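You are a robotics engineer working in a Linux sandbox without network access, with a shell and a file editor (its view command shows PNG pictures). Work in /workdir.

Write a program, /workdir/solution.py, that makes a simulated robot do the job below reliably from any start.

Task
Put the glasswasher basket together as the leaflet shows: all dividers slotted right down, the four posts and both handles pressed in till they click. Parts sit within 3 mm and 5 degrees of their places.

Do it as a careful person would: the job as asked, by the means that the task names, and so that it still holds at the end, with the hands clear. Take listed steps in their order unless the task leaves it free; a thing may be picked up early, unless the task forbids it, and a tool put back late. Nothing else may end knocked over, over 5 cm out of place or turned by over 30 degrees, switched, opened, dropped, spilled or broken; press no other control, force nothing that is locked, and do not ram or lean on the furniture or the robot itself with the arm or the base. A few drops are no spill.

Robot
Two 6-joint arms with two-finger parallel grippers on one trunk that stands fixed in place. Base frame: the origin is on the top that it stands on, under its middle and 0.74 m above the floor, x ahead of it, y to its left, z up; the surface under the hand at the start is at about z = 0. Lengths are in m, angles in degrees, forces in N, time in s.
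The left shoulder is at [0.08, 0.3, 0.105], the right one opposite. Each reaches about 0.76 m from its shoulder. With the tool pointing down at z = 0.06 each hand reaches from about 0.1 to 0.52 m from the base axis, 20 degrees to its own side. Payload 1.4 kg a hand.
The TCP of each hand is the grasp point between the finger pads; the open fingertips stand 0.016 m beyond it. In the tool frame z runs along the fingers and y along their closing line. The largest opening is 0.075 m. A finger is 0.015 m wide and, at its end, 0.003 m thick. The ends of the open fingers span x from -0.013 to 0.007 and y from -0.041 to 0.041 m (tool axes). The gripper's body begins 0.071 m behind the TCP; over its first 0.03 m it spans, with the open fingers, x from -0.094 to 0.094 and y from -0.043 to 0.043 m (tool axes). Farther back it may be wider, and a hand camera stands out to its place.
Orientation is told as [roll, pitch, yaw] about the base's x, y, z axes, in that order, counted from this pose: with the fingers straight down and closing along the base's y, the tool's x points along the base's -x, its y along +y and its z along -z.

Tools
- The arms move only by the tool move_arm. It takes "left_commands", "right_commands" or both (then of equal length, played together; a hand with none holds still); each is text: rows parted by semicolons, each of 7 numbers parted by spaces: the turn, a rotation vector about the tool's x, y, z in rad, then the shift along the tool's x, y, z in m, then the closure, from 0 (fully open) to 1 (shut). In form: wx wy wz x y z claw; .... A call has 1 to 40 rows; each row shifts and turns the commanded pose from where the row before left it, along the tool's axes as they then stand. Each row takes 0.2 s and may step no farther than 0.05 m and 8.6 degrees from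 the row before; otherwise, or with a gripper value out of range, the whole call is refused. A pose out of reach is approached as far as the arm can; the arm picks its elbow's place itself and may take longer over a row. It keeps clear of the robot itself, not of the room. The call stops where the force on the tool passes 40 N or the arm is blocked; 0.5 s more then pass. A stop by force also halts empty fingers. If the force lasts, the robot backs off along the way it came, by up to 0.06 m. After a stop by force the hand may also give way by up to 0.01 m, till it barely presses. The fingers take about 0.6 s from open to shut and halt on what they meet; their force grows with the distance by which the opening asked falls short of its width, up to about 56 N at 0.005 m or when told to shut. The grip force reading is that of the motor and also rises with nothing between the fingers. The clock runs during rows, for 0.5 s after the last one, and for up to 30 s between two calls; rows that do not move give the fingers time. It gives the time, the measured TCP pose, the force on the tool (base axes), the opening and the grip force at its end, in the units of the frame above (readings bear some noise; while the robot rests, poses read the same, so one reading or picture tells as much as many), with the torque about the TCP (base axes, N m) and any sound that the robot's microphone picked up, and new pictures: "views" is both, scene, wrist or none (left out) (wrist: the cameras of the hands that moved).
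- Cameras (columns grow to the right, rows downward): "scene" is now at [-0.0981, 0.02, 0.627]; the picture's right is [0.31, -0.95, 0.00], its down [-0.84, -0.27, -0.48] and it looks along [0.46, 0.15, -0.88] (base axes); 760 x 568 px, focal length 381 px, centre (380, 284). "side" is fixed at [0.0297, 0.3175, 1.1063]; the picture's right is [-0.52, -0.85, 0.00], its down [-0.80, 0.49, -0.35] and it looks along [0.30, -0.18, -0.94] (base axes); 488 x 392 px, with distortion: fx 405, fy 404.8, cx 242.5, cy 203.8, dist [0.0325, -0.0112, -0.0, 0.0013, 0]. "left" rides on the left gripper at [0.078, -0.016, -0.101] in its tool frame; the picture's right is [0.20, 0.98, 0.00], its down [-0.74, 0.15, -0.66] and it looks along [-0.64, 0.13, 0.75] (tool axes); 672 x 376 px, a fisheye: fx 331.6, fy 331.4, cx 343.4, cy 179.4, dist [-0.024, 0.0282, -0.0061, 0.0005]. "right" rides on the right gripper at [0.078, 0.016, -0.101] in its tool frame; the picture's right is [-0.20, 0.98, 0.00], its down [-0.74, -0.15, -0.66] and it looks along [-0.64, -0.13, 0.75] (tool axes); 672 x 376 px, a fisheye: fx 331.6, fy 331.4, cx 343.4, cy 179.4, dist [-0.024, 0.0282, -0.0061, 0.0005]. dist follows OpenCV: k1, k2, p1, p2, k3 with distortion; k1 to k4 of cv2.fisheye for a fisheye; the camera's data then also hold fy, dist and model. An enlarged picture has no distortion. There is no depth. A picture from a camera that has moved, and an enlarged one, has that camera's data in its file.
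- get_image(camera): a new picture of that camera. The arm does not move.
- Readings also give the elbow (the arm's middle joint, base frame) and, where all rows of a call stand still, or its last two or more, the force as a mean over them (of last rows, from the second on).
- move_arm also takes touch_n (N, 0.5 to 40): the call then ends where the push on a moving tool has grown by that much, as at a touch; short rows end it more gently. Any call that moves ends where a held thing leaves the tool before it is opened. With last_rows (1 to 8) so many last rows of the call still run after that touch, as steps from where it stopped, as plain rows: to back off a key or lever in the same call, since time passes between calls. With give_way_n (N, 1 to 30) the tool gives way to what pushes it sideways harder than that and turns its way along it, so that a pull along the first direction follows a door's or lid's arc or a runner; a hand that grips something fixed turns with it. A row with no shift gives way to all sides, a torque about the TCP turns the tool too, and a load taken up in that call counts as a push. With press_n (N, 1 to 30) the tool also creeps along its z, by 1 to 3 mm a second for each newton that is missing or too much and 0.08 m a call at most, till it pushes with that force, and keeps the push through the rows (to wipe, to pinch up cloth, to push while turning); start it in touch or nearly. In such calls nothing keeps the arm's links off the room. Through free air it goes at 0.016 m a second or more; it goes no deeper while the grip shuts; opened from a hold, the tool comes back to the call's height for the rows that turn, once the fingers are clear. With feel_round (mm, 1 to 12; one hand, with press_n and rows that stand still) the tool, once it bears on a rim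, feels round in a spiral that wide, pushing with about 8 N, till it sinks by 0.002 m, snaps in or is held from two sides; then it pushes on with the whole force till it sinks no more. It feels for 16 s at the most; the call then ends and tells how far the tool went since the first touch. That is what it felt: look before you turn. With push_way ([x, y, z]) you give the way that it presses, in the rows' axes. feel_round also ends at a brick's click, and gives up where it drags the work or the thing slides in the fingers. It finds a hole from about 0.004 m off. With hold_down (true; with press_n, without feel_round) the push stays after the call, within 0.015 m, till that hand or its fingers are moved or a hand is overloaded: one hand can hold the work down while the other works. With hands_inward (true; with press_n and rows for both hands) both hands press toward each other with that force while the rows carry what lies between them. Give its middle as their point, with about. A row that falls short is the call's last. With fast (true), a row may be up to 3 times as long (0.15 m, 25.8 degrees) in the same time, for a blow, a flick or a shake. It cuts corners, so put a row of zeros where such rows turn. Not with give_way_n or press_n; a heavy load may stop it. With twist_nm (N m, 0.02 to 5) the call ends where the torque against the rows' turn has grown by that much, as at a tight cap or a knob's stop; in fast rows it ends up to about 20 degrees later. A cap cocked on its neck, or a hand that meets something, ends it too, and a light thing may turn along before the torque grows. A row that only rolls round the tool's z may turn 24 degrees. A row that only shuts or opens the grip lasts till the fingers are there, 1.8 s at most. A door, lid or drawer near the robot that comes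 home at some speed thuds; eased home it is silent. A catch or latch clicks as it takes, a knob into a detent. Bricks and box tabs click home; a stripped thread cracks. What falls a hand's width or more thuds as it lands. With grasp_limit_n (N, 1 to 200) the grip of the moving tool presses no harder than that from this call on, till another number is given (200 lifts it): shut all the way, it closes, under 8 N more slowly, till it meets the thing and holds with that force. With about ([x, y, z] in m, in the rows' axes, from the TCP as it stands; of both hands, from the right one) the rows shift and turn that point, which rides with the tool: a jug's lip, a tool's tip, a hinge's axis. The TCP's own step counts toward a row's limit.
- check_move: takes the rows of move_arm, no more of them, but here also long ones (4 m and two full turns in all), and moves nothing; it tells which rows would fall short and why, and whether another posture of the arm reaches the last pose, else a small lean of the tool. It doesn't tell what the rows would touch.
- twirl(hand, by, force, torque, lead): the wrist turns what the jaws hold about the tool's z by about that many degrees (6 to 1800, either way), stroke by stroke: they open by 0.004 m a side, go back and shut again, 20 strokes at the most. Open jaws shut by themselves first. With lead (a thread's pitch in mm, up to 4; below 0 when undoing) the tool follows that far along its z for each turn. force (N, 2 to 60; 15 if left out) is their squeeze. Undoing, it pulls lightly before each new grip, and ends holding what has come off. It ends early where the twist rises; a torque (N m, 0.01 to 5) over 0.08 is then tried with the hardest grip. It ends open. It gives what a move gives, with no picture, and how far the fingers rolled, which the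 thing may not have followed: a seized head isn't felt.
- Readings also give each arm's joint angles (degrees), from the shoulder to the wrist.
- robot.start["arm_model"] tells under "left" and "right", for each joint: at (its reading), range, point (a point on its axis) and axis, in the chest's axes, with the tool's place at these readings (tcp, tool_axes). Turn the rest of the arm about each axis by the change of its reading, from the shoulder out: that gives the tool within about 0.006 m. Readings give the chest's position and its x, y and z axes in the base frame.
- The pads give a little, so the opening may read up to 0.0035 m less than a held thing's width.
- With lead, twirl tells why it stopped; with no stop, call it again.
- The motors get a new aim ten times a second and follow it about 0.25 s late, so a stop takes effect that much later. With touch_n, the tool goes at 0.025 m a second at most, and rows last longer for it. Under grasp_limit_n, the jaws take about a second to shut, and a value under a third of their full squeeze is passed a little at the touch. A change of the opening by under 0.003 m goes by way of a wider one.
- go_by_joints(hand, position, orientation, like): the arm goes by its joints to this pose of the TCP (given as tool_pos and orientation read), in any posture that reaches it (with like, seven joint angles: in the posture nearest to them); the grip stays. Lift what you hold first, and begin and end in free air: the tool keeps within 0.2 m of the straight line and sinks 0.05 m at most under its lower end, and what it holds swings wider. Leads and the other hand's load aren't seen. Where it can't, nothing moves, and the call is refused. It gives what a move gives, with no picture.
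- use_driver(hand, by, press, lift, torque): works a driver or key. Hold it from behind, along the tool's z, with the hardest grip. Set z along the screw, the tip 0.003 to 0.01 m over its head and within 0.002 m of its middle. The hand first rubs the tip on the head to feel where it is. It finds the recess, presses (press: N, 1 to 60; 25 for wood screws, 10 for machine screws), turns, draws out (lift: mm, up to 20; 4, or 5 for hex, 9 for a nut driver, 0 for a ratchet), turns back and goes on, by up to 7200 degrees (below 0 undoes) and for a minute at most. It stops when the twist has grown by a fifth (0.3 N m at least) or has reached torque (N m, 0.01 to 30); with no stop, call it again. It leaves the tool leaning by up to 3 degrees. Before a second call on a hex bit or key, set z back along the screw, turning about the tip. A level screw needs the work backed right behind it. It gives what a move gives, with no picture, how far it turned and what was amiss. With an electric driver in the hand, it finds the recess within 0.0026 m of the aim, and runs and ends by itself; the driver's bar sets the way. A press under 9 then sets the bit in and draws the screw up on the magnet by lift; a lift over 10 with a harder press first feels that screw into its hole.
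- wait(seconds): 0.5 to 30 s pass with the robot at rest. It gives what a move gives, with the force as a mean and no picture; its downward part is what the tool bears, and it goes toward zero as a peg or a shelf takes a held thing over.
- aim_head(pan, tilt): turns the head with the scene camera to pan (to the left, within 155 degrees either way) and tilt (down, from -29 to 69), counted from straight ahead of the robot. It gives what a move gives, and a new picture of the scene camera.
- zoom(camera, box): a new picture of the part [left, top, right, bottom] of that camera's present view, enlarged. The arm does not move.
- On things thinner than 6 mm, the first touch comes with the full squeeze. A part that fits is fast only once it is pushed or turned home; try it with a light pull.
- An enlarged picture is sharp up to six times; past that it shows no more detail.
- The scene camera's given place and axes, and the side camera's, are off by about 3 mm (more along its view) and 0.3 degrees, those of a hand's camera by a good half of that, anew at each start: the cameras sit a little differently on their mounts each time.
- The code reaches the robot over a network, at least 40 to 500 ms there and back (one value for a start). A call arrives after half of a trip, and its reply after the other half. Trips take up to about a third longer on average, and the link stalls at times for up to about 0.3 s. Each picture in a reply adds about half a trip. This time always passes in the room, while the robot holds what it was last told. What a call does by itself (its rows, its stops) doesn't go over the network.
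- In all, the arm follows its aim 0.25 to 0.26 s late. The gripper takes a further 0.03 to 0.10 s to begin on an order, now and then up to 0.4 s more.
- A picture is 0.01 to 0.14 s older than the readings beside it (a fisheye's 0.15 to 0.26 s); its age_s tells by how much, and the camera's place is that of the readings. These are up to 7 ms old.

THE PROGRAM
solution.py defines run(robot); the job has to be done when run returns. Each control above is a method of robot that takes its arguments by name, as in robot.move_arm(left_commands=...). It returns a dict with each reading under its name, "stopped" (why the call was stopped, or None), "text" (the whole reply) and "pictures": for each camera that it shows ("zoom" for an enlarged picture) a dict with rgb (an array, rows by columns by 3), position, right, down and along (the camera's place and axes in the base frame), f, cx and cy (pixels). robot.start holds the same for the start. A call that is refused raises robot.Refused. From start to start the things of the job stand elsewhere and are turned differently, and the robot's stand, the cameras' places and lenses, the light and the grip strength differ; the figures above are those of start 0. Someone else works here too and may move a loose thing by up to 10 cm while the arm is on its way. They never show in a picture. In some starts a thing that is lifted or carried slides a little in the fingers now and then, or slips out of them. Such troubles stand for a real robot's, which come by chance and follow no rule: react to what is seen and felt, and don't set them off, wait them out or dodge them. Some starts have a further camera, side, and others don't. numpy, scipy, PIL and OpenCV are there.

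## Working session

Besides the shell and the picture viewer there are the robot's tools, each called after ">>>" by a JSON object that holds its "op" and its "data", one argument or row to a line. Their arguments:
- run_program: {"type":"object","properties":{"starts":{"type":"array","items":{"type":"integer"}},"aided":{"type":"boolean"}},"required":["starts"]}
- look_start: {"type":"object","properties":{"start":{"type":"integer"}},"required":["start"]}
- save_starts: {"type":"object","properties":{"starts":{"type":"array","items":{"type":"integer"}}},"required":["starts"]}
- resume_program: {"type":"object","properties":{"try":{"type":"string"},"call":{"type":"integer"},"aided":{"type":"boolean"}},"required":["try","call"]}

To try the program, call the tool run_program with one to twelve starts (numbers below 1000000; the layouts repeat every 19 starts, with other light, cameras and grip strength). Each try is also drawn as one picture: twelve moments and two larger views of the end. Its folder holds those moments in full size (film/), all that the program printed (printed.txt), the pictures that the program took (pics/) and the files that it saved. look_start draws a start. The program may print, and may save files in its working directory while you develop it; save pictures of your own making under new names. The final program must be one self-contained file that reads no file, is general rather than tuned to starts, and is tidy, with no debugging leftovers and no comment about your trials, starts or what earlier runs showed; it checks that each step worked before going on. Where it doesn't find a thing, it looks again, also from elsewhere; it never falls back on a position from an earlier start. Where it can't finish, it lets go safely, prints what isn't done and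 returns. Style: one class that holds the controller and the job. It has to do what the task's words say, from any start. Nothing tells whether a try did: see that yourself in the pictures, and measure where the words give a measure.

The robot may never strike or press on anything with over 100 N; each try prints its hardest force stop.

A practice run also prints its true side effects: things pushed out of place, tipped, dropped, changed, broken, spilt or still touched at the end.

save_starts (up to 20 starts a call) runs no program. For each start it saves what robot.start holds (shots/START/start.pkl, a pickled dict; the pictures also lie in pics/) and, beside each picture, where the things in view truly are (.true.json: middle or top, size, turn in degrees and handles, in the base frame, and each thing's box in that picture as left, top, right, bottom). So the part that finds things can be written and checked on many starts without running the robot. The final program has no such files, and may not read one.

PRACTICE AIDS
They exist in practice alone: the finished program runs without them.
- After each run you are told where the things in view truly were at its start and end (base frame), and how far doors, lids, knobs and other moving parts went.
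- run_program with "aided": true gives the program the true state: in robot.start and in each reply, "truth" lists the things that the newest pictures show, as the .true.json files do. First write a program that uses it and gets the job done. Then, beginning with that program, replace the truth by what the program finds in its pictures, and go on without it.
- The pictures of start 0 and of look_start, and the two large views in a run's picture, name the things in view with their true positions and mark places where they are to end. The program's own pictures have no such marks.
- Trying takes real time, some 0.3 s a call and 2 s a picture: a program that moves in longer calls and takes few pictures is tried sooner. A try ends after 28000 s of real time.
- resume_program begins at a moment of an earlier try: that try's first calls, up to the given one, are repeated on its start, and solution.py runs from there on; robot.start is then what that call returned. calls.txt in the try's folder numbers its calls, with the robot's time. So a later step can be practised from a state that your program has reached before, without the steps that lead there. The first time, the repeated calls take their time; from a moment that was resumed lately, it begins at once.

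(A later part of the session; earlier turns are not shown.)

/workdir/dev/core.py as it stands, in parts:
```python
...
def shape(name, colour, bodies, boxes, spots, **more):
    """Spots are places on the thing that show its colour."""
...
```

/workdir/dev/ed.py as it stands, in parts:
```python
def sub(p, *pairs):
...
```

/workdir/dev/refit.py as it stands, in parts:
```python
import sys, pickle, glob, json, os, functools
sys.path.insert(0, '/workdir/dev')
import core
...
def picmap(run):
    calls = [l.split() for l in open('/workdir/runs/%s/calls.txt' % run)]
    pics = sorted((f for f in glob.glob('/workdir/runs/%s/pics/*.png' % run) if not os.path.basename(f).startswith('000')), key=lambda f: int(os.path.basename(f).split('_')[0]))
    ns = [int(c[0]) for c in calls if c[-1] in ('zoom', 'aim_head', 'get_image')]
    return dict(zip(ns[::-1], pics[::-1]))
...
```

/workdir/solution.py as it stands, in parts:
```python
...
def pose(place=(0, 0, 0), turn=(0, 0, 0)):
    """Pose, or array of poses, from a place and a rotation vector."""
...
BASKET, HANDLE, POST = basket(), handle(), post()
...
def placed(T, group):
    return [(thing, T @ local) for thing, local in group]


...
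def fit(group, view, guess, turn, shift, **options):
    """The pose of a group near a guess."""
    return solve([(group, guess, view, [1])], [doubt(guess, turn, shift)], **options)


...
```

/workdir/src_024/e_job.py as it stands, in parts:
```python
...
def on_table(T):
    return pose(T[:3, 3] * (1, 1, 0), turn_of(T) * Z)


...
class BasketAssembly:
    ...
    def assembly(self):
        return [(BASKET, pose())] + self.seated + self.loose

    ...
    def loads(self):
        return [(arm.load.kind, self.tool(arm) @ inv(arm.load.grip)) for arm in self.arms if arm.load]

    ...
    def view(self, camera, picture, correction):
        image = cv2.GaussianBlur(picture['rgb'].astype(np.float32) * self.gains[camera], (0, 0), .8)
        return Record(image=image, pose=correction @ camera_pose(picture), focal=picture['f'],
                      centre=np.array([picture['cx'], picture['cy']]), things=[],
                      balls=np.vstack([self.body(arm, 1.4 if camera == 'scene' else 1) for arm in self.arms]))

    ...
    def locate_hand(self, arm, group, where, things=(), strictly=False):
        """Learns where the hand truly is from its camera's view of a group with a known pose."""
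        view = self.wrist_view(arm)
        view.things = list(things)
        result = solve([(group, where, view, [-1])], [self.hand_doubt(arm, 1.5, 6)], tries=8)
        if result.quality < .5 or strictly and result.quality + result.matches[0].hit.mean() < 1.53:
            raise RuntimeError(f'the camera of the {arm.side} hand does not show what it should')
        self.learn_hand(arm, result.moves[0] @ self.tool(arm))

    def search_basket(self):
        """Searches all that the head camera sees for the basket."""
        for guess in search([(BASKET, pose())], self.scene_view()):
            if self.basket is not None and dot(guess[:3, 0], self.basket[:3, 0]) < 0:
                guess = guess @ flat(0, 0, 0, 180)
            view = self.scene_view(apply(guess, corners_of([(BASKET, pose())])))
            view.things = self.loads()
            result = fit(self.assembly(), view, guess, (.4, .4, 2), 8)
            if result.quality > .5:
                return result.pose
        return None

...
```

View /tmp/m.png

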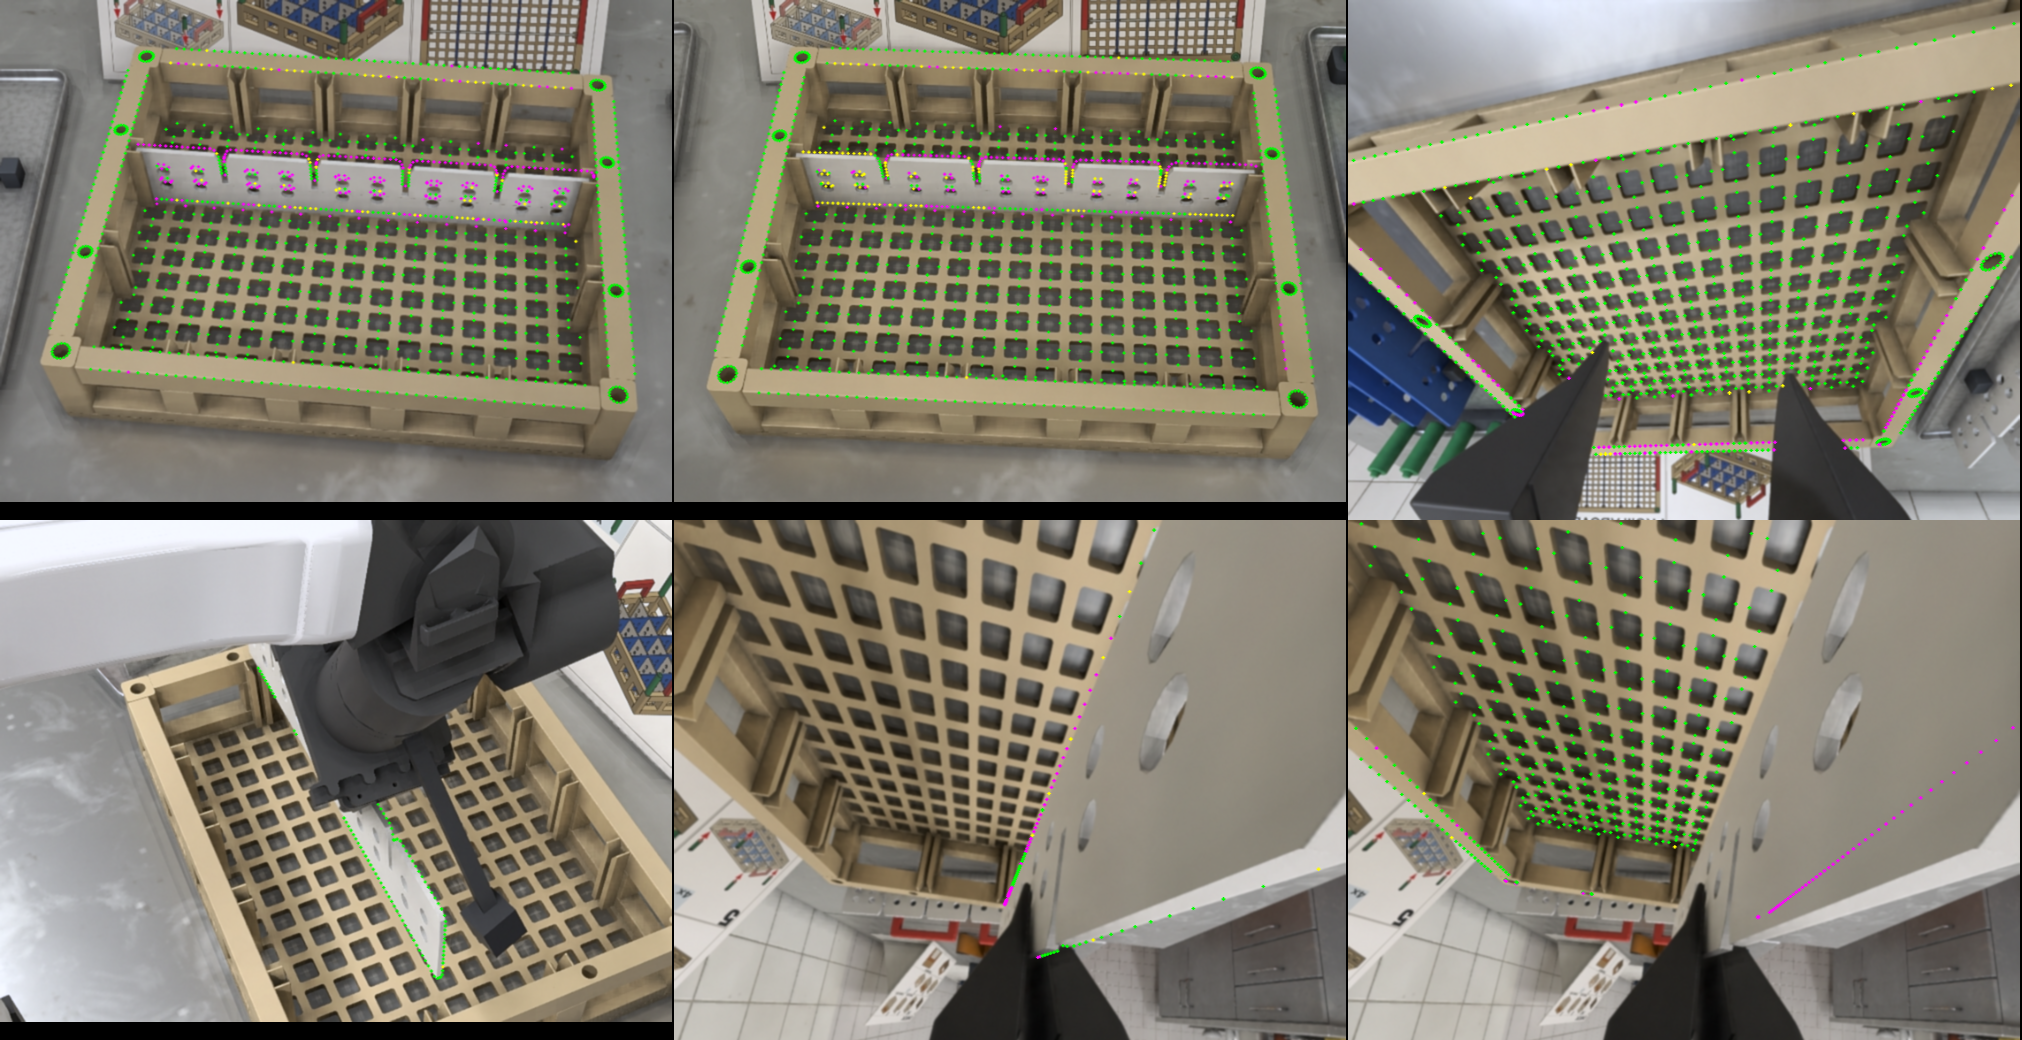

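```bash
cd /workdir && python - <<'EOF'
import sys
sys.path.insert(0,'/workdir/dev')
from ed import sub
sub('src/e_job.py',
'''    def search_basket(self):
''','''    def fit_basket(self, view, guess, turn, shift, **options):
        view.things = self.loads() + placed(guess, self.loose)
        return fit([(BASKET, pose())] + self.seated, view, guess, turn, shift, **options)

    def search_basket(self):
''',
'''            view.things = self.loads()
            result = fit(self.assembly(), view, guess, (.4, .4, 2), 8)
''','''            result = self.fit_basket(view, guess, (.4, .4, 2), 8)
''',
'''        view.things = self.loads()
        result = fit(self.assembly(), view, on_table(self.basket), (.15, .15, 1), (4, 4, .5), enough=.65)
''','''        result = self.fit_basket(view, on_table(self.basket), (.15, .15, 1), (4, 4, .5), enough=.65)
''',
'''        """Learns where the hand truly is from its camera's view of a group with a known pose."""
''','''        """Learns where the hand truly is from its camera's view of a group with a known pose.
        Strictly, all the edges have to fit, not only the telling ones."""
''',
'''        if result.quality < .5 or strictly and result.quality + result.matches[0].hit.mean() < 1.53:
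''','''        if result.quality < .5 or (strictly and (result.quality + result.matches[0].hit.mean()) / 2 < .73):
''')
EOF
./build.sh final; awk 'length>120' solution.py; python -m pyflakes solution.py 2>&1 | head; grep -n -i -E "start [0-9]|layout|trial|debug|open\(|pickle|run 0" solution.py; grep -n "hit = \|\.hit\b" solution.py
```

```text
python3.13: No module named pyflakes
456:        m.hit = m.found & (np.abs(m.error) < .4 * m.reach + .2)
457:    hits, seen = np.array([((m.hit & m.telling).sum(), m.telling.sum()) for m in matches]).T
1009:        if result.quality < .5 or (strictly and (result.quality + result.matches[0].hit.mean()) / 2 < .73):
```

```bash
cd /workdir && rm -rf src_025; cp -r src src_025; cp solution.py final_025.py; wc -l solution.py
```

```text
1500 solution.py
```

>>> {"op": "run_program", "data": {
  "starts": [15202,15204,15206,15208,15210,15212,15213,15217,15216,15214,15203,15200]
}}

```text
start 15202: the program ran to its end; ended at 726 s after 451 calls; force stops 0; side effects: none; picture: runs/034_start15202/film.png
truly, at the start (base frame, m): glasswasher basket middle [0.311, -0.005, 0.036], turned -92.0 degrees; long divider middle [0.401, 0.347, 0.034], turned -7.0 degrees; long divider middle [0.395, 0.297, 0.034], turned -7.0 degrees; cross divider middle [0.33, -0.268, 0.034], turned -90.0 degrees; cross divider middle [0.33, -0.313, 0.034], turned -90.0 degrees; cross divider middle [0.33, -0.358, 0.034], turned -90.0 degrees; cross divider middle [0.33, -0.403, 0.034], turned -90.0 degrees; stacking post middle [0.513, -0.268, 0.052], turned -90.0 degrees; stacking post middle [0.513, -0.313, 0.052], turned -90.0 degrees; stacking post middle [0.513, -0.358, 0.052], turned -90.0 degrees; stacking post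 middle [0.513, -0.403, 0.052], turned -90.0 degrees; basket handle middle [0.324, 0.426, 0.039], turned -97.0 degrees; basket handle middle [0.493, 0.407, 0.039], turned -97.0 degrees; basket post pan middle [0.373, -0.336, 0.012], turned -90.0 degrees; basket handle pan middle [0.403, 0.362, 0.012], turned -97.0 degrees; glasswasher basket leaflet middle [0.625, 0.012, 0.133], turned -90.0 degrees
truly, at the end (base frame, m): glasswasher basket middle [0.31, -0.006, 0.036], turned -92.0 degrees; long divider middle [0.353, -0.008, 0.036], turned -92.0 degrees; long divider middle [0.268, -0.004, 0.036], turned -92.0 degrees; cross divider middle [0.306, -0.107, 0.036], turned -92.0 degrees; cross divider middle [0.312, 0.028, 0.036], turned -92.0 degrees; cross divider middle [0.309, -0.039, 0.036], turned -92.0 degrees; cross divider middle [0.315, 0.096, 0.036], turned -92.0 degrees; stacking post middle [0.449, 0.163, 0.102], turned -17.0 degrees; stacking post middle [0.186, 0.174, 0.102], turned 12.0 degrees; stacking post middle [0.171, -0.174, 0.102], turned 56.0 degrees; stacking post middle [0.434, -0.185, 0.102], turned -92.0 degrees; basket handle middle [0.303, -0.183, 0.089], turned -92.0 degrees; basket handle middle [0.318, 0.171, 0.089], turned -92.0 degrees
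Setback: the handle and the basket are not seen as they should be

start 15204: the program ran to its end; ended at 844 s after 473 calls; force stops 0; side effects: none; picture: runs/034_start15204/film.png
truly, at the start (base frame, m): glasswasher basket middle [0.299, 0.049, 0.036], turned -91.0 degrees; long divider middle [0.321, 0.374, 0.034], turned -1.0 degrees; long divider middle [0.32, 0.324, 0.034], turned -1.0 degrees; cross divider middle [0.276, -0.214, 0.034], turned -91.0 degrees; cross divider middle [0.275, -0.259, 0.034], turned -91.0 degrees; cross divider middle [0.274, -0.304, 0.034], turned -91.0 degrees; cross divider middle [0.273, -0.349, 0.034], turned -91.0 degrees; stacking post middle [0.459, -0.218, 0.052], turned -91.0 degrees; stacking post middle [0.458, -0.263, 0.052], turned -91.0 degrees; stacking post middle [0.457, -0.308, 0.052], turned -91.0 degrees; stacking post middle [0.456, -0.353, 0.052], turned -91.0 degrees; basket handle middle [0.237, 0.445, 0.039], turned -91.0 degrees; basket handle middle [0.407, 0.443, 0.039], turned -91.0 degrees; basket post pan middle [0.318, -0.282, 0.012], turned -91.0 degrees; basket handle pan middle [0.321, 0.389, 0.012], turned -91.0 degrees; glasswasher basket leaflet middle [0.575, 0.05, 0.133], turned -90.0 degrees
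truly, at the end (base frame, m): glasswasher basket middle [0.298, 0.049, 0.036], turned -91.0 degrees; long divider middle [0.341, 0.048, 0.036], turned -91.0 degrees; long divider middle [0.256, 0.049, 0.036], turned -91.0 degrees; cross divider middle [0.298, 0.083, 0.036], turned -91.0 degrees; cross divider middle [0.3, 0.15, 0.036], turned -91.0 degrees; cross divider middle [0.296, -0.053, 0.036], turned -91.0 degrees; cross divider middle [0.298, 0.015, 0.036], turned -91.0 degrees; stacking post middle [0.432, 0.221, 0.102], turned -16.0 degrees; stacking post middle [0.427, -0.127, 0.102], turned -90.0 degrees; stacking post middle [0.169, 0.224, 0.102], turned 74.0 degrees; stacking post middle [0.164, -0.124, 0.102], turned -91.0 degrees; basket handle middle [0.295, -0.128, 0.089], turned -91.0 degrees; basket handle middle [0.301, 0.226, 0.089], turned -91.0 degrees

start 15206: the program ran to its end; ended at 873 s after 469 calls; force stops 0; side effects: none; picture: runs/034_start15206/film.png
truly, at the start (base frame, m): glasswasher basket middle [0.312, 0.005, 0.036], turned -84.0 degrees; long divider middle [0.39, 0.341, 0.034], turned -1.0 degrees; long divider middle [0.389, 0.291, 0.034], turned -1.0 degrees; cross divider middle [0.331, -0.278, 0.034], turned -91.0 degrees; cross divider middle [0.33, -0.323, 0.034], turned -91.0 degrees; cross divider middle [0.329, -0.368, 0.034], turned -91.0 degrees; cross divider middle [0.328, -0.413, 0.034], turned -91.0 degrees; stacking post middle [0.514, -0.282, 0.052], turned -91.0 degrees; stacking post middle [0.513, -0.327, 0.052], turned -91.0 degrees; stacking post middle [0.512, -0.372, 0.052], turned -91.0 degrees; stacking post middle [0.511, -0.417, 0.052], turned -91.0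 degrees; basket handle middle [0.306, 0.412, 0.039], turned -91.0 degrees; basket handle middle [0.476, 0.409, 0.039], turned -91.0 degrees; basket handle pan middle [0.39, 0.356, 0.012], turned -91.0 degrees; basket post pan middle [0.372, -0.346, 0.012], turned -91.0 degrees; glasswasher basket leaflet middle [0.613, 0.014, 0.133], turned -89.0 degrees
truly, at the end (base frame, m): glasswasher basket middle [0.312, 0.004, 0.036], turned -84.0 degrees; long divider middle [0.27, 0.0, 0.036], turned -84.0 degrees; long divider middle [0.354, 0.009, 0.036], turned -84.0 degrees; cross divider middle [0.308, 0.038, 0.036], turned -84.0 degrees; cross divider middle [0.323, -0.096, 0.036], turned -84.0 degrees; cross divider middle [0.316, -0.029, 0.036], turned -84.0 degrees; cross divider middle [0.3, 0.105, 0.036], turned -84.0 degrees; stacking post middle [0.424, 0.192, 0.102], turned 6.0 degrees; stacking post middle [0.462, -0.154, 0.102], turned -84.0 degrees; stacking post middle [0.162, 0.163, 0.102], turned 82.0 degrees; stacking post middle [0.2, -0.183, 0.102], turned -84.0 degrees; basket handle middle [0.293, 0.18, 0.089], turned -84.0 degrees; basket handle middle [0.331, -0.172, 0.089], turned -84.0 degrees

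start 15208: the program ran to its end; ended at 829 s after 472 calls; force stops 0; side effects: none; picture: runs/034_start15208/film.png
truly, at the start (base frame, m): glasswasher basket middle [0.288, 0.053, 0.036], turned -90.0 degrees; long divider middle [0.325, 0.398, 0.034], turned 8.0 degrees; long divider middle [0.333, 0.348, 0.034], turned 8.0 degrees; cross divider middle [0.292, -0.212, 0.034], turned -91.0 degrees; cross divider middle [0.291, -0.257, 0.034], turned -91.0 degrees; cross divider middle [0.29, -0.302, 0.034], turned -91.0 degrees; cross divider middle [0.289, -0.347, 0.034], turned -91.0 degrees; stacking post middle [0.475, -0.217, 0.052], turned -91.0 degrees; stacking post middle [0.474, -0.262, 0.052], turned -91.0 degrees; stacking post middle [0.473, -0.307, 0.052], turned -91.0 degrees; stacking post middle [0.471, -0.352, 0.052], turned -91.0 degrees; basket handle middle [0.231, 0.455, 0.039], turned -82.0 degrees; basket handle middle [0.399, 0.479, 0.039], turned -82.0 degrees; basket post pan middle [0.333, -0.281, 0.012], turned -91.0 degrees; basket handle pan middle [0.323, 0.413, 0.012], turned -82.0 degrees; glasswasher basket leaflet middle [0.575, 0.05, 0.133], turned -90.0 degrees
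truly, at the end (base frame, m): glasswasher basket middle [0.287, 0.052, 0.036], turned -89.0 degrees; long divider middle [0.244, 0.051, 0.036], turned -89.0 degrees; long divider middle [0.329, 0.052, 0.036], turned -89.0 degrees; cross divider middle [0.286, 0.153, 0.036], turned -89.0 degrees; cross divider middle [0.286, 0.086, 0.036], turned -89.0 degrees; cross divider middle [0.287, -0.049, 0.036], turned -89.0 degrees; cross divider middle [0.286, 0.018, 0.036], turned -89.0 degrees; stacking post middle [0.42, -0.121, 0.102], turned -90.0 degrees; stacking post middle [0.154, 0.224, 0.102], turned -75.0 degrees; stacking post middle [0.157, -0.124, 0.102], turned 60.0 degrees; stacking post middle [0.417, 0.227, 0.102], turned -47.0 degrees; basket handle middle [0.289, -0.125, 0.089], turned -89.0 degrees; basket handle middle [0.285, 0.229, 0.089], turned -89.0 degrees

start 15210: the program ran to its end; ended at 886 s after 491 calls; force stops 0; side effects: none; picture: runs/034_start15210/film.png
truly, at the start (base frame, m): glasswasher basket middle [0.333, 0.047, 0.036], turned -93.0 degrees; long divider middle [0.389, 0.374, 0.034], turned -1.0 degrees; long divider middle [0.389, 0.324, 0.034], turned -1.0 degrees; cross divider middle [0.34, -0.211, 0.034], turned -90.0 degrees; cross divider middle [0.341, -0.256, 0.034], turned -90.0 degrees; cross divider middle [0.341, -0.301, 0.034], turned -90.0 degrees; cross divider middle [0.341, -0.346, 0.034], turned -90.0 degrees; stacking post middle [0.523, -0.21, 0.052], turned -90.0 degrees; stacking post middle [0.524, -0.255, 0.052], turned -90.0 degrees; stacking post middle [0.524, -0.3, 0.052], turned -90.0 degrees; stacking post middle [0.524, -0.345, 0.052], turned -90.0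 degrees; basket handle middle [0.305, 0.446, 0.039], turned -91.0 degrees; basket handle middle [0.475, 0.443, 0.039], turned -91.0 degrees; basket post pan middle [0.384, -0.278, 0.012], turned -90.0 degrees; basket handle pan middle [0.39, 0.389, 0.012], turned -91.0 degrees; glasswasher basket leaflet middle [0.623, 0.057, 0.133], turned -92.0 degrees
truly, at the end (base frame, m): glasswasher basket middle [0.333, 0.046, 0.036], turned -93.0 degrees; long divider middle [0.374, 0.044, 0.036], turned -93.0 degrees; long divider middle [0.29, 0.048, 0.036], turned -93.0 degrees; cross divider middle [0.338, 0.147, 0.036], turned -93.0 degrees; cross divider middle [0.326, -0.055, 0.036], turned -93.0 degrees; cross divider middle [0.333, 0.079, 0.036], turned -93.0 degrees; cross divider middle [0.33, 0.013, 0.036], turned -93.0 degrees; stacking post middle [0.473, 0.213, 0.102], turned -62.0 degrees; stacking post middle [0.21, 0.227, 0.102], turned 11.0 degrees; stacking post middle [0.192, -0.121, 0.102], turned -94.0 degrees; stacking post middle [0.455, -0.135, 0.102], turned -18.0 degrees; basket handle middle [0.323, -0.131, 0.089], turned -93.0 degrees; basket handle middle [0.342, 0.223, 0.089], turned -93.0 degrees

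start 15212: the program ran to its end; ended at 816 s after 436 calls; force stops 0; side effects: none; picture: runs/034_start15212/film.png
truly, at the start (base frame, m): glasswasher basket middle [0.302, -0.003, 0.036], turned -95.0 degrees; long divider middle [0.365, 0.348, 0.034], turned 0.0 degrees; long divider middle [0.365, 0.298, 0.034], turned 0.0 degrees; cross divider middle [0.33, -0.261, 0.034], turned -89.0 degrees; cross divider middle [0.331, -0.306, 0.034], turned -89.0 degrees; cross divider middle [0.331, -0.351, 0.034], turned -89.0 degrees; cross divider middle [0.332, -0.396, 0.034], turned -89.0 degrees; stacking post middle [0.513, -0.259, 0.052], turned -89.0 degrees; stacking post middle [0.514, -0.304, 0.052], turned -89.0 degrees; stacking post middle [0.514, -0.349, 0.052], turned -89.0 degrees; stacking post middle [0.515, -0.394, 0.052], turned -89.0 degrees; basket handle middle [0.28, 0.418, 0.039], turned -90.0 degrees; basket handle middle [0.45, 0.418, 0.039], turned -90.0 degrees; basket post pan middle [0.374, -0.328, 0.012], turned -89.0 degrees; basket handle pan middle [0.365, 0.363, 0.012], turned -90.0 degrees; glasswasher basket leaflet middle [0.606, 0.019, 0.133], turned -90.0 degrees
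truly, at the end (base frame, m): glasswasher basket middle [0.301, -0.004, 0.036], turned -95.0 degrees; long divider middle [0.259, 0.0, 0.036], turned -95.0 degrees; long divider middle [0.343, -0.008, 0.036], turned -95.0 degrees; cross divider middle [0.31, 0.097, 0.036], turned -95.0 degrees; cross divider middle [0.298, -0.037, 0.036], turned -95.0 degrees; cross divider middle [0.304, 0.03, 0.036], turned -95.0 degrees; cross divider middle [0.292, -0.105, 0.036], turned -95.0 degrees; stacking post middle [0.416, -0.189, 0.102], turned -94.0 degrees; stacking post middle [0.155, -0.166, 0.102], turned -65.0 degrees; stacking post middle [0.186, 0.181, 0.102], turned -6.0 degrees; stacking post middle [0.447, 0.158, 0.102], turned -19.0 degrees; basket handle middle [0.285, -0.18, 0.089], turned -95.0 degrees; basket handle middle [0.317, 0.172, 0.089], turned -95.0 degrees

start 15213: the program ran to its end; ended at 741 s after 435 calls; force stops 0; side effects: none; picture: runs/034_start15213/film.png
truly, at the start (base frame, m): glasswasher basket middle [0.28, 0.04, 0.036], turned -85.0 degrees; long divider middle [0.336, 0.366, 0.034], turned 1.0 degrees; long divider middle [0.337, 0.316, 0.034], turned 1.0 degrees; cross divider middle [0.281, -0.215, 0.034], turned -93.0 degrees; cross divider middle [0.279, -0.26, 0.034], turned -93.0 degrees; cross divider middle [0.277, -0.305, 0.034], turned -93.0 degrees; cross divider middle [0.275, -0.35, 0.034], turned -93.0 degrees; stacking post middle [0.464, -0.224, 0.052], turned -93.0 degrees; stacking post middle [0.462, -0.269, 0.052], turned -93.0 degrees; stacking post middle [0.46, -0.314, 0.052], turned -93.0 degrees; stacking post middle [0.457, -0.359, 0.052], turned -93.0 degrees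; basket handle middle [0.251, 0.435, 0.039], turned -89.0 degrees; basket handle middle [0.421, 0.437, 0.039], turned -89.0 degrees; basket post pan middle [0.321, -0.284, 0.012], turned -93.0 degrees; basket handle pan middle [0.336, 0.381, 0.012], turned -89.0 degrees; glasswasher basket leaflet middle [0.575, 0.05, 0.133], turned -90.0 degrees
truly, at the end (base frame, m): glasswasher basket middle [0.278, 0.04, 0.036], turned -86.0 degrees; long divider middle [0.236, 0.036, 0.036], turned -86.0 degrees; long divider middle [0.32, 0.043, 0.036], turned -86.0 degrees; cross divider middle [0.27, 0.141, 0.036], turned -86.0 degrees; cross divider middle [0.275, 0.074, 0.036], turned -86.0 degrees; cross divider middle [0.281, 0.006, 0.036], turned -86.0 degrees; cross divider middle [0.285, -0.061, 0.036], turned -86.0 degrees; stacking post middle [0.134, 0.203, 0.102], turned -71.0 degrees; stacking post middle [0.161, -0.144, 0.102], turned -160.0 degrees; stacking post middle [0.423, -0.123, 0.102], turned -86.0 degrees; stacking post middle [0.396, 0.223, 0.102], turned -25.0 degrees; basket handle middle [0.292, -0.137, 0.089], turned -85.0 degrees; basket handle middle [0.265, 0.216, 0.089], turned -85.0 degrees

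start 15217: the program ran to its end; ended at 756 s after 464 calls; force stops 0; side effects: none; picture: runs/034_start15217/film.png
truly, at the start (base frame, m): glasswasher basket middle [0.287, 0.052, 0.036], turned -92.0 degrees; long divider middle [0.396, 0.392, 0.034], turned 2.0 degrees; long divider middle [0.398, 0.342, 0.034], turned 2.0 degrees; cross divider middle [0.327, -0.208, 0.034], turned -90.0 degrees; cross divider middle [0.327, -0.253, 0.034], turned -90.0 degrees; cross divider middle [0.327, -0.298, 0.034], turned -90.0 degrees; cross divider middle [0.327, -0.343, 0.034], turned -90.0 degrees; stacking post middle [0.51, -0.208, 0.052], turned -90.0 degrees; stacking post middle [0.51, -0.253, 0.052], turned -90.0 degrees; stacking post middle [0.51, -0.298, 0.052], turned -90.0 degrees; stacking post middle [0.51, -0.343, 0.052], turned -90.0 degrees; basket handle middle [0.309, 0.459, 0.039], turned -88.0 degrees; basket handle middle [0.479, 0.465, 0.039], turned -88.0 degrees; basket post pan middle [0.37, -0.275, 0.012], turned -90.0 degrees; basket handle pan middle [0.395, 0.407, 0.012], turned -88.0 degrees; glasswasher basket leaflet middle [0.624, 0.061, 0.133], turned -88.0 degrees
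truly, at the end (base frame, m): glasswasher basket middle [0.286, 0.05, 0.036], turned -92.0 degrees; long divider middle [0.243, 0.052, 0.036], turned -92.0 degrees; long divider middle [0.327, 0.049, 0.036], turned -92.0 degrees; cross divider middle [0.289, 0.151, 0.036], turned -92.0 degrees; cross divider middle [0.286, 0.084, 0.036], turned -92.0 degrees; cross divider middle [0.282, -0.051, 0.036], turned -92.0 degrees; cross divider middle [0.284, 0.017, 0.036], turned -92.0 degrees; stacking post middle [0.149, -0.12, 0.102], turned -47.0 degrees; stacking post middle [0.159, 0.228, 0.102], turned -77.0 degrees; stacking post middle [0.412, -0.127, 0.102], turned -92.0 degrees; stacking post middle [0.422, 0.22, 0.102], turned -31.0 degrees; basket handle middle [0.291, 0.227, 0.089], turned -92.0 degrees; basket handle middle [0.28, -0.126, 0.089], turned -92.0 degrees

start 15216: the program ran to its end; ended at 853 s after 448 calls; force stops 0; side effects: none; picture: runs/034_start15216/film.png
truly, at the start (base frame, m): glasswasher basket middle [0.355, 0.132, 0.036], turned -142.0 degrees; long divider middle [0.643, 0.336, 0.034], turned -37.0 degrees; long divider middle [0.613, 0.296, 0.034], turned -37.0 degrees; cross divider middle [0.205, -0.097, 0.034], turned -139.0 degrees; cross divider middle [0.171, -0.126, 0.034], turned -139.0 degrees; cross divider middle [0.136, -0.155, 0.034], turned -139.0 degrees; cross divider middle [0.102, -0.185, 0.034], turned -139.0 degrees; stacking post middle [0.324, -0.236, 0.052], turned -139.0 degrees; stacking post middle [0.289, -0.265, 0.052], turned -139.0 degrees; stacking post middle [0.255, -0.294, 0.052], turned -139.0 degrees; stacking post middle [0.221, -0.324, 0.052],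 turned -139.0 degrees; basket handle middle [0.617, 0.443, 0.039], turned -127.0 degrees; basket handle middle [0.753, 0.341, 0.039], turned -127.0 degrees; basket post pan middle [0.181, -0.173, 0.012], turned -139.0 degrees; basket handle pan middle [0.652, 0.348, 0.012], turned -127.0 degrees; glasswasher basket leaflet middle [0.586, -0.09, 0.133], turned -134.0 degrees
truly, at the end (base frame, m): glasswasher basket middle [0.355, 0.132, 0.036], turned -142.0 degrees; long divider middle [0.329, 0.165, 0.036], turned 38.0 degrees; long divider middle [0.381, 0.098, 0.036], turned 38.0 degrees; cross divider middle [0.435, 0.195, 0.036], turned -142.0 degrees; cross divider middle [0.328, 0.11, 0.036], turned -142.0 degrees; cross divider middle [0.275, 0.069, 0.036], turned -142.0 degrees; cross divider middle [0.381, 0.153, 0.036], turned -142.0 degrees; stacking post middle [0.573, 0.137, 0.102], turned -67.0 degrees; stacking post middle [0.41, 0.343, 0.102], turned -53.0 degrees; stacking post middle [0.137, 0.127, 0.102], turned -126.0 degrees; stacking post middle [0.3, -0.079, 0.102], turned -67.0 degrees; basket handle middle [0.494, 0.242, 0.089], turned -141.0 degrees; basket handle middle [0.216, 0.022, 0.089], turned -142.0 degrees

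start 15214: the program ran to its end; ended at 681 s after 413 calls; force stops 0; side effects: none; picture: runs/034_start15214/film.png
truly, at the start (base frame, m): glasswasher basket middle [0.286, 0.005, 0.036], turned -91.0 degrees; long divider middle [0.356, 0.348, 0.034], turned -4.0 degrees; long divider middle [0.352, 0.298, 0.034], turned -4.0 degrees; cross divider middle [0.326, -0.274, 0.034], turned -94.0 degrees; cross divider middle [0.323, -0.319, 0.034], turned -94.0 degrees; cross divider middle [0.32, -0.364, 0.034], turned -94.0 degrees; cross divider middle [0.318, -0.409, 0.034], turned -94.0 degrees; stacking post middle [0.509, -0.285, 0.052], turned -94.0 degrees; stacking post middle [0.506, -0.33, 0.052], turned -94.0 degrees; stacking post middle [0.503, -0.375, 0.052], turned -94.0 degrees; stacking post middle [0.5, -0.42, 0.052], turned -94.0 degrees; basket handle middle [0.277, 0.424, 0.039], turned -94.0 degrees; basket handle middle [0.446, 0.411, 0.039], turned -94.0 degrees; basket handle pan middle [0.357, 0.363, 0.012], turned -94.0 degrees; basket post pan middle [0.365, -0.344, 0.012], turned -94.0 degrees; glasswasher basket leaflet middle [0.609, 0.009, 0.133], turned -89.0 degrees
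truly, at the end (base frame, m): glasswasher basket middle [0.286, 0.005, 0.036], turned -91.0 degrees; long divider middle [0.328, 0.004, 0.036], turned -91.0 degrees; long divider middle [0.244, 0.005, 0.036], turned -91.0 degrees; cross divider middle [0.283, -0.096, 0.036], turned -91.0 degrees; cross divider middle [0.288, 0.106, 0.036], turned -91.0 degrees; cross divider middle [0.285, -0.029, 0.036], turned -91.0 degrees; cross divider middle [0.286, 0.038, 0.036], turned -91.0 degrees; stacking post middle [0.421, 0.176, 0.102], turned 13.0 degrees; stacking post middle [0.151, -0.167, 0.102], turned -60.0 degrees; stacking post middle [0.158, 0.181, 0.102], turned 74.0 degrees; stacking post middle [0.414, -0.172, 0.102], turned -91.0 degrees; basket handle middle [0.282, -0.172, 0.089], turned -91.0 degrees; basket handle middle [0.289, 0.182, 0.089], turned -91.0 degrees

start 15203: the program ran to its end; ended at 923 s after 434 calls; force stops 0; side effects: none; picture: runs/034_start15203/film.png
truly, at the start (base frame, m): glasswasher basket middle [0.283, -0.006, 0.036], turned 171.0 degrees; long divider middle [0.355, 0.334, 0.034], turned -3.0 degrees; long divider middle [0.352, 0.284, 0.034], turned -3.0 degrees; cross divider middle [0.362, -0.273, 0.034], turned -95.0 degrees; cross divider middle [0.358, -0.318, 0.034], turned -95.0 degrees; cross divider middle [0.354, -0.363, 0.034], turned -95.0 degrees; cross divider middle [0.351, -0.408, 0.034], turned -95.0 degrees; stacking post middle [0.544, -0.288, 0.052], turned -95.0 degrees; stacking post middle [0.54, -0.333, 0.052], turned -95.0 degrees; stacking post middle [0.537, -0.378, 0.052], turned -95.0 degrees; stacking post middle [0.533, -0.422, 0.052], turned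 -95.0 degrees; basket handle middle [0.273, 0.408, 0.039], turned -93.0 degrees; basket handle middle [0.443, 0.4, 0.039], turned -93.0 degrees; basket handle pan middle [0.355, 0.349, 0.012], turned -93.0 degrees; basket post pan middle [0.399, -0.344, 0.012], turned -95.0 degrees; glasswasher basket leaflet middle [0.616, 0.002, 0.133], turned -92.0 degrees
truly, at the end (base frame, m): glasswasher basket middle [0.282, -0.006, 0.036], turned 171.0 degrees; long divider middle [0.288, 0.036, 0.036], turned -9.0 degrees; long divider middle [0.276, -0.047, 0.036], turned -9.0 degrees; cross divider middle [0.382, -0.021, 0.036], turned -9.0 degrees; cross divider middle [0.248, 0.0, 0.036], turned -9.0 degrees; cross divider middle [0.182, 0.01, 0.036], turned -9.0 degrees; cross divider middle [0.315, -0.01, 0.036], turned -9.0 degrees; stacking post middle [0.09, -0.109, 0.102], turned 50.0 degrees; stacking post middle [0.434, -0.162, 0.102], turned -84.0 degrees; stacking post middle [0.131, 0.151, 0.102], turned 36.0 degrees; stacking post middle [0.474, 0.097, 0.102], turned -24.0 degrees; basket handle middle [0.457, -0.033, 0.089], turned 171.0 degrees; basket handle middle [0.107, 0.022, 0.089], turned 171.0 degrees

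start 15200: the program ran to its end; ended at 746 s after 475 calls; force stops 0; side effects: none; picture: runs/034_start15200/film.png
truly, at the start (base frame, m): glasswasher basket middle [0.302, 0.203, 0.036], turned -87.0 degrees; long divider middle [0.386, 0.543, 0.034], turned 10.0 degrees; long divider middle [0.395, 0.494, 0.034], turned 10.0 degrees; cross divider middle [0.318, -0.073, 0.034], turned -94.0 degrees; cross divider middle [0.315, -0.118, 0.034], turned -94.0 degrees; cross divider middle [0.312, -0.163, 0.034], turned -94.0 degrees; cross divider middle [0.309, -0.208, 0.034], turned -94.0 degrees; stacking post middle [0.501, -0.085, 0.052], turned -94.0 degrees; stacking post middle [0.498, -0.13, 0.052], turned -94.0 degrees; stacking post middle [0.495, -0.175, 0.052], turned -94.0 degrees; stacking post middle [0.492, -0.22, 0.052], turned -94.0 degrees; basket handle middle [0.291, 0.598, 0.039], turned -80.0 degrees; basket handle middle [0.459, 0.626, 0.039], turned -80.0 degrees; basket post pan middle [0.356, -0.143, 0.012], turned -94.0 degrees; glasswasher basket leaflet middle [0.605, 0.2, 0.133], turned -92.0 degrees; basket handle pan middle [0.384, 0.558, 0.012], turned -80.0 degrees
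truly, at the end (base frame, m): glasswasher basket middle [0.301, 0.203, 0.036], turned -87.0 degrees; long divider middle [0.344, 0.205, 0.036], turned -87.0 degrees; long divider middle [0.26, 0.201, 0.036], turned -87.0 degrees; cross divider middle [0.296, 0.304, 0.036], turned -87.0 degrees; cross divider middle [0.304, 0.169, 0.036], turned -87.0 degrees; cross divider middle [0.3, 0.236, 0.036], turned -87.0 degrees; cross divider middle [0.308, 0.102, 0.036], turned -87.0 degrees; stacking post middle [0.423, 0.384, 0.102], turned -39.0 degrees; stacking post middle [0.442, 0.036, 0.102], turned -71.0 degrees; stacking post middle [0.16, 0.369, 0.102], turned -130.0 degrees; stacking post middle [0.18, 0.022, 0.102], turned 2.0 degrees; basket handle middle [0.311, 0.026, 0.089], turned -87.0 degrees; basket handle middle [0.292, 0.38, 0.089], turned -87.0 degrees
```

```bash
cd /workdir; ls runs/034_start15202 runs/034_start15202/film; cat runs/034_start15202/printed.txt; sed -n 1,5p runs/034_start15202/calls.txt; awk '{print $NF}' runs/034_start15202/calls.txt | cut -c1 | tr -d '\n' | fold -w 100; df -h /workdir | tail -1
```

```text
runs/034_start15202:
calls.txt
film
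film.png
pics
printed.txt
solution.py

runs/034_start15202/film:
00_0s.png
01_14s.png
02_31s.png
03_59s.png
04_104s.png
05_145s.png
06_223s.png
07_287s.png
08_405s.png
09_505s.png
10_663s.png
11_726s.png
Setback: the handle and the basket are not seen as they should be
1 0.8 s go_by_joints
2 5.6 s move_arm
3 6.3 s go_by_joints
4 11.7 s move_arm
5 12.8 s aim_head
gmgmazzazzazzaazzamzmmzmzmzmzmmmmmmmmzzzmzzmzzmzzmzzmmmmmzzmzmmmmzmmmmmmzzzmzzmzzmzzmzzmmmmmzzmzmzmm
mmmzzzmzzmzzmzzmzzmmmmmzzmzmzmmmmzzzmzzmzzmzzmzzmmmmmzzmzmmmmzmmmmmzzzmzzmzzmzzmzzmmmmmzzmzmmzmmmmmz
zzmzzmzzmzzmzzmmmmmmzzmzmmzmmmmmmmzzzmzzmzzmzzmmzmmzmzzzmzzmzzmmmmmmmmzzmzmmmmzmmmmmmmzzzmzzmzzmzzmm
mmmmzzmzmmmmzmmmmmzzzmzzmzzmmmmmmmzzmzmmmmzmmmmmmmzzzmzzmzzmzzmmmmmmmzzmzmmzmmmmmmmmzzzmzzmzzmzzmzzm
mmmmmzzmzmmmmzmmmmmmzzzmzzmzzmzzmmmmmmzzzzzzzzzzzzz/dev/vda        252G   22G   60G  27% /
```

View /workdir/runs/034_start15202/film.png

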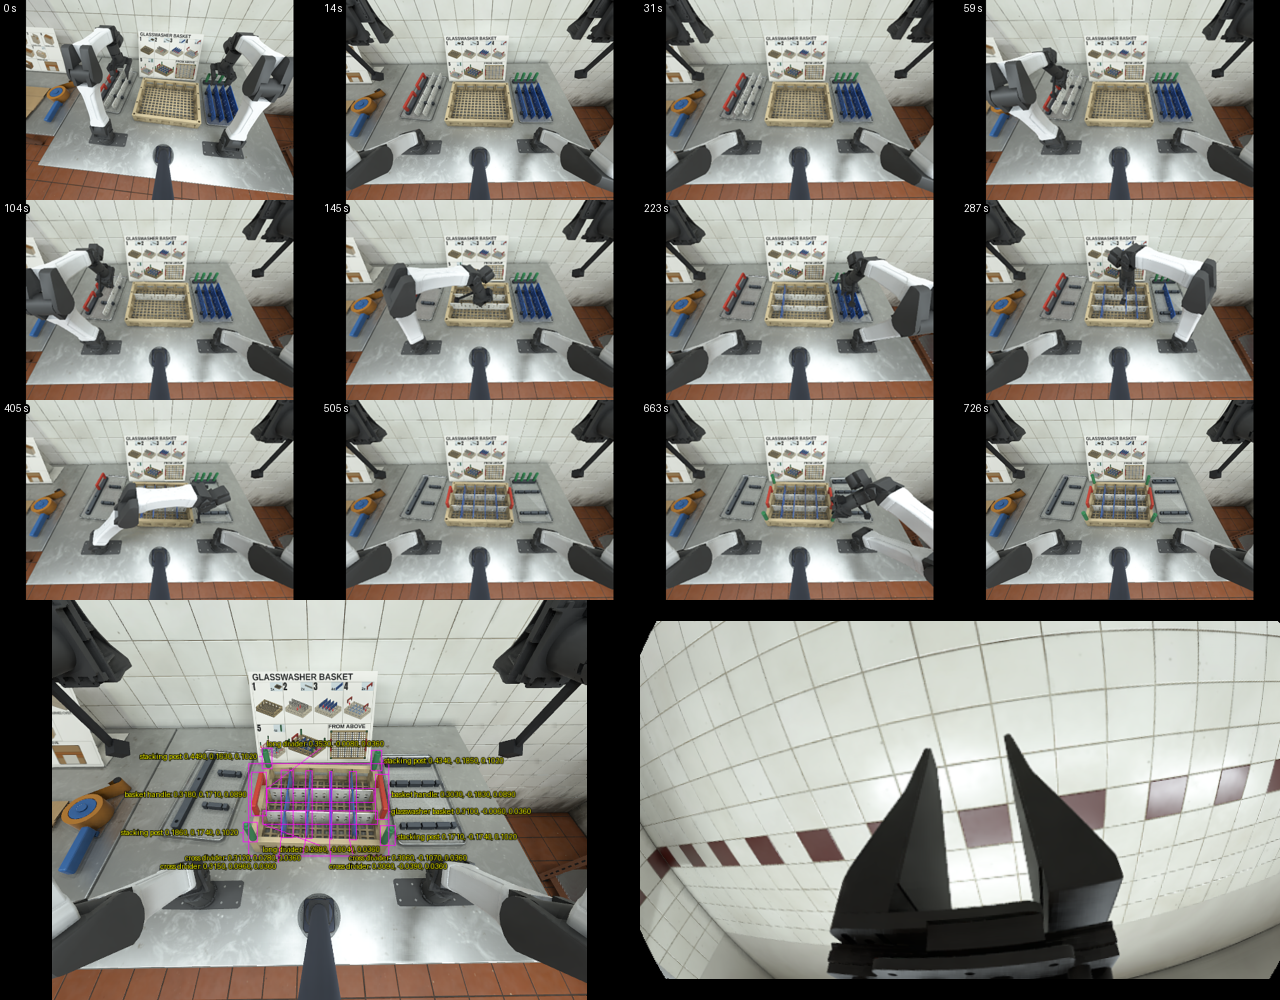

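```bash
cd /workdir/dev && sed -n 228,256p ../runs/034_start15202/calls.txt | tr '\n' ';'; python - <<'EOF'
from refit import *
P=picmap('034_start15202')
ims=[cv2.imread(P[n]) for n in (233,234,239,240,242,243)]
ims=[cv2.copyMakeBorder(cv2.resize(x,None,fx=640/x.shape[1],fy=640/x.shape[1]),0,700,0,2,0)[:480] for x in ims]
cv2.imwrite('/tmp/m.png',np.vstack([np.hstack(ims[0::2]),np.hstack(ims[1::2])]))
EOF
```

```text
228 380.9 s move_arm;229 382.0 s move_arm;230 383.2 s move_arm;231 384.4 s move_arm;232 386.1 s move_arm;233 388.3 s move_arm;234 396.0 s move_arm;235 396.1 s zoom;236 396.3 s zoom;237 396.7 s zoom;238 400.2 s move_arm;239 400.3 s zoom;240 400.8 s zoom;241 405.4 s move_arm;242 405.5 s zoom;243 405.7 s zoom;244 409.2 s move_arm;245 409.3 s zoom;246 409.6 s zoom;247 412.1 s move_arm;248 413.6 s move_arm;249 413.7 s zoom;250 415.6 s move_arm;251 421.7 s move_arm;252 421.8 s zoom;253 428.1 s move_arm;254 428.4 s zoom;255 428.5 s zoom;256 429.0 s zoom;Traceback (most recent call last):
  File "<stdin>", line 3, in <module>
KeyError: 233
```

View /tmp/m.png

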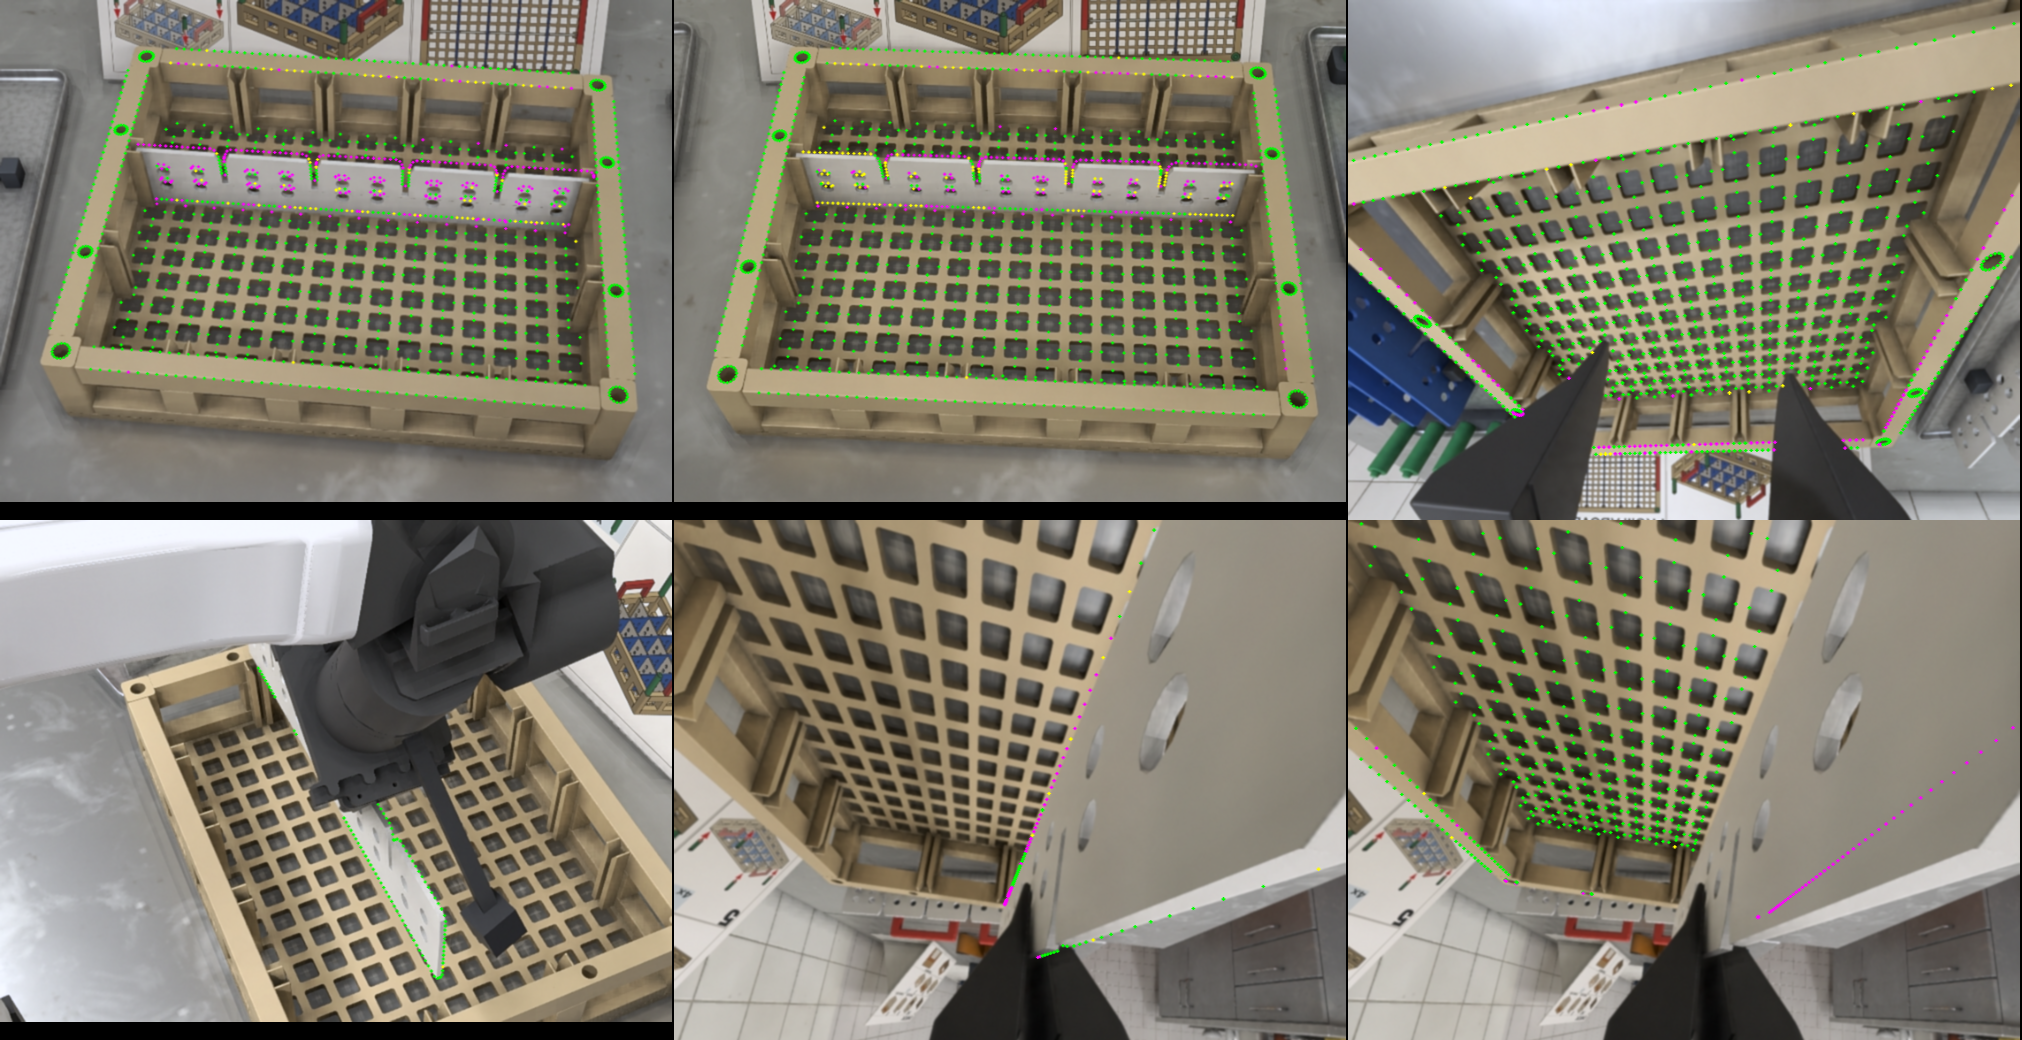

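```bash
cd /workdir/dev && python - <<'EOF'
from refit import *
P=picmap('034_start15202')
ims=[cv2.imread(P[n]) for n in (239,240,242,243,245,246)]
ims=[cv2.copyMakeBorder(cv2.resize(x,None,fx=560/x.shape[1],fy=560/x.shape[1]),0,700,0,2,0)[:420] for x in ims]
cv2.imwrite('/tmp/m2.png',np.vstack([np.hstack(ims[0::2]),np.hstack(ims[1::2])]))
EOF
```

```text
(no output)
```

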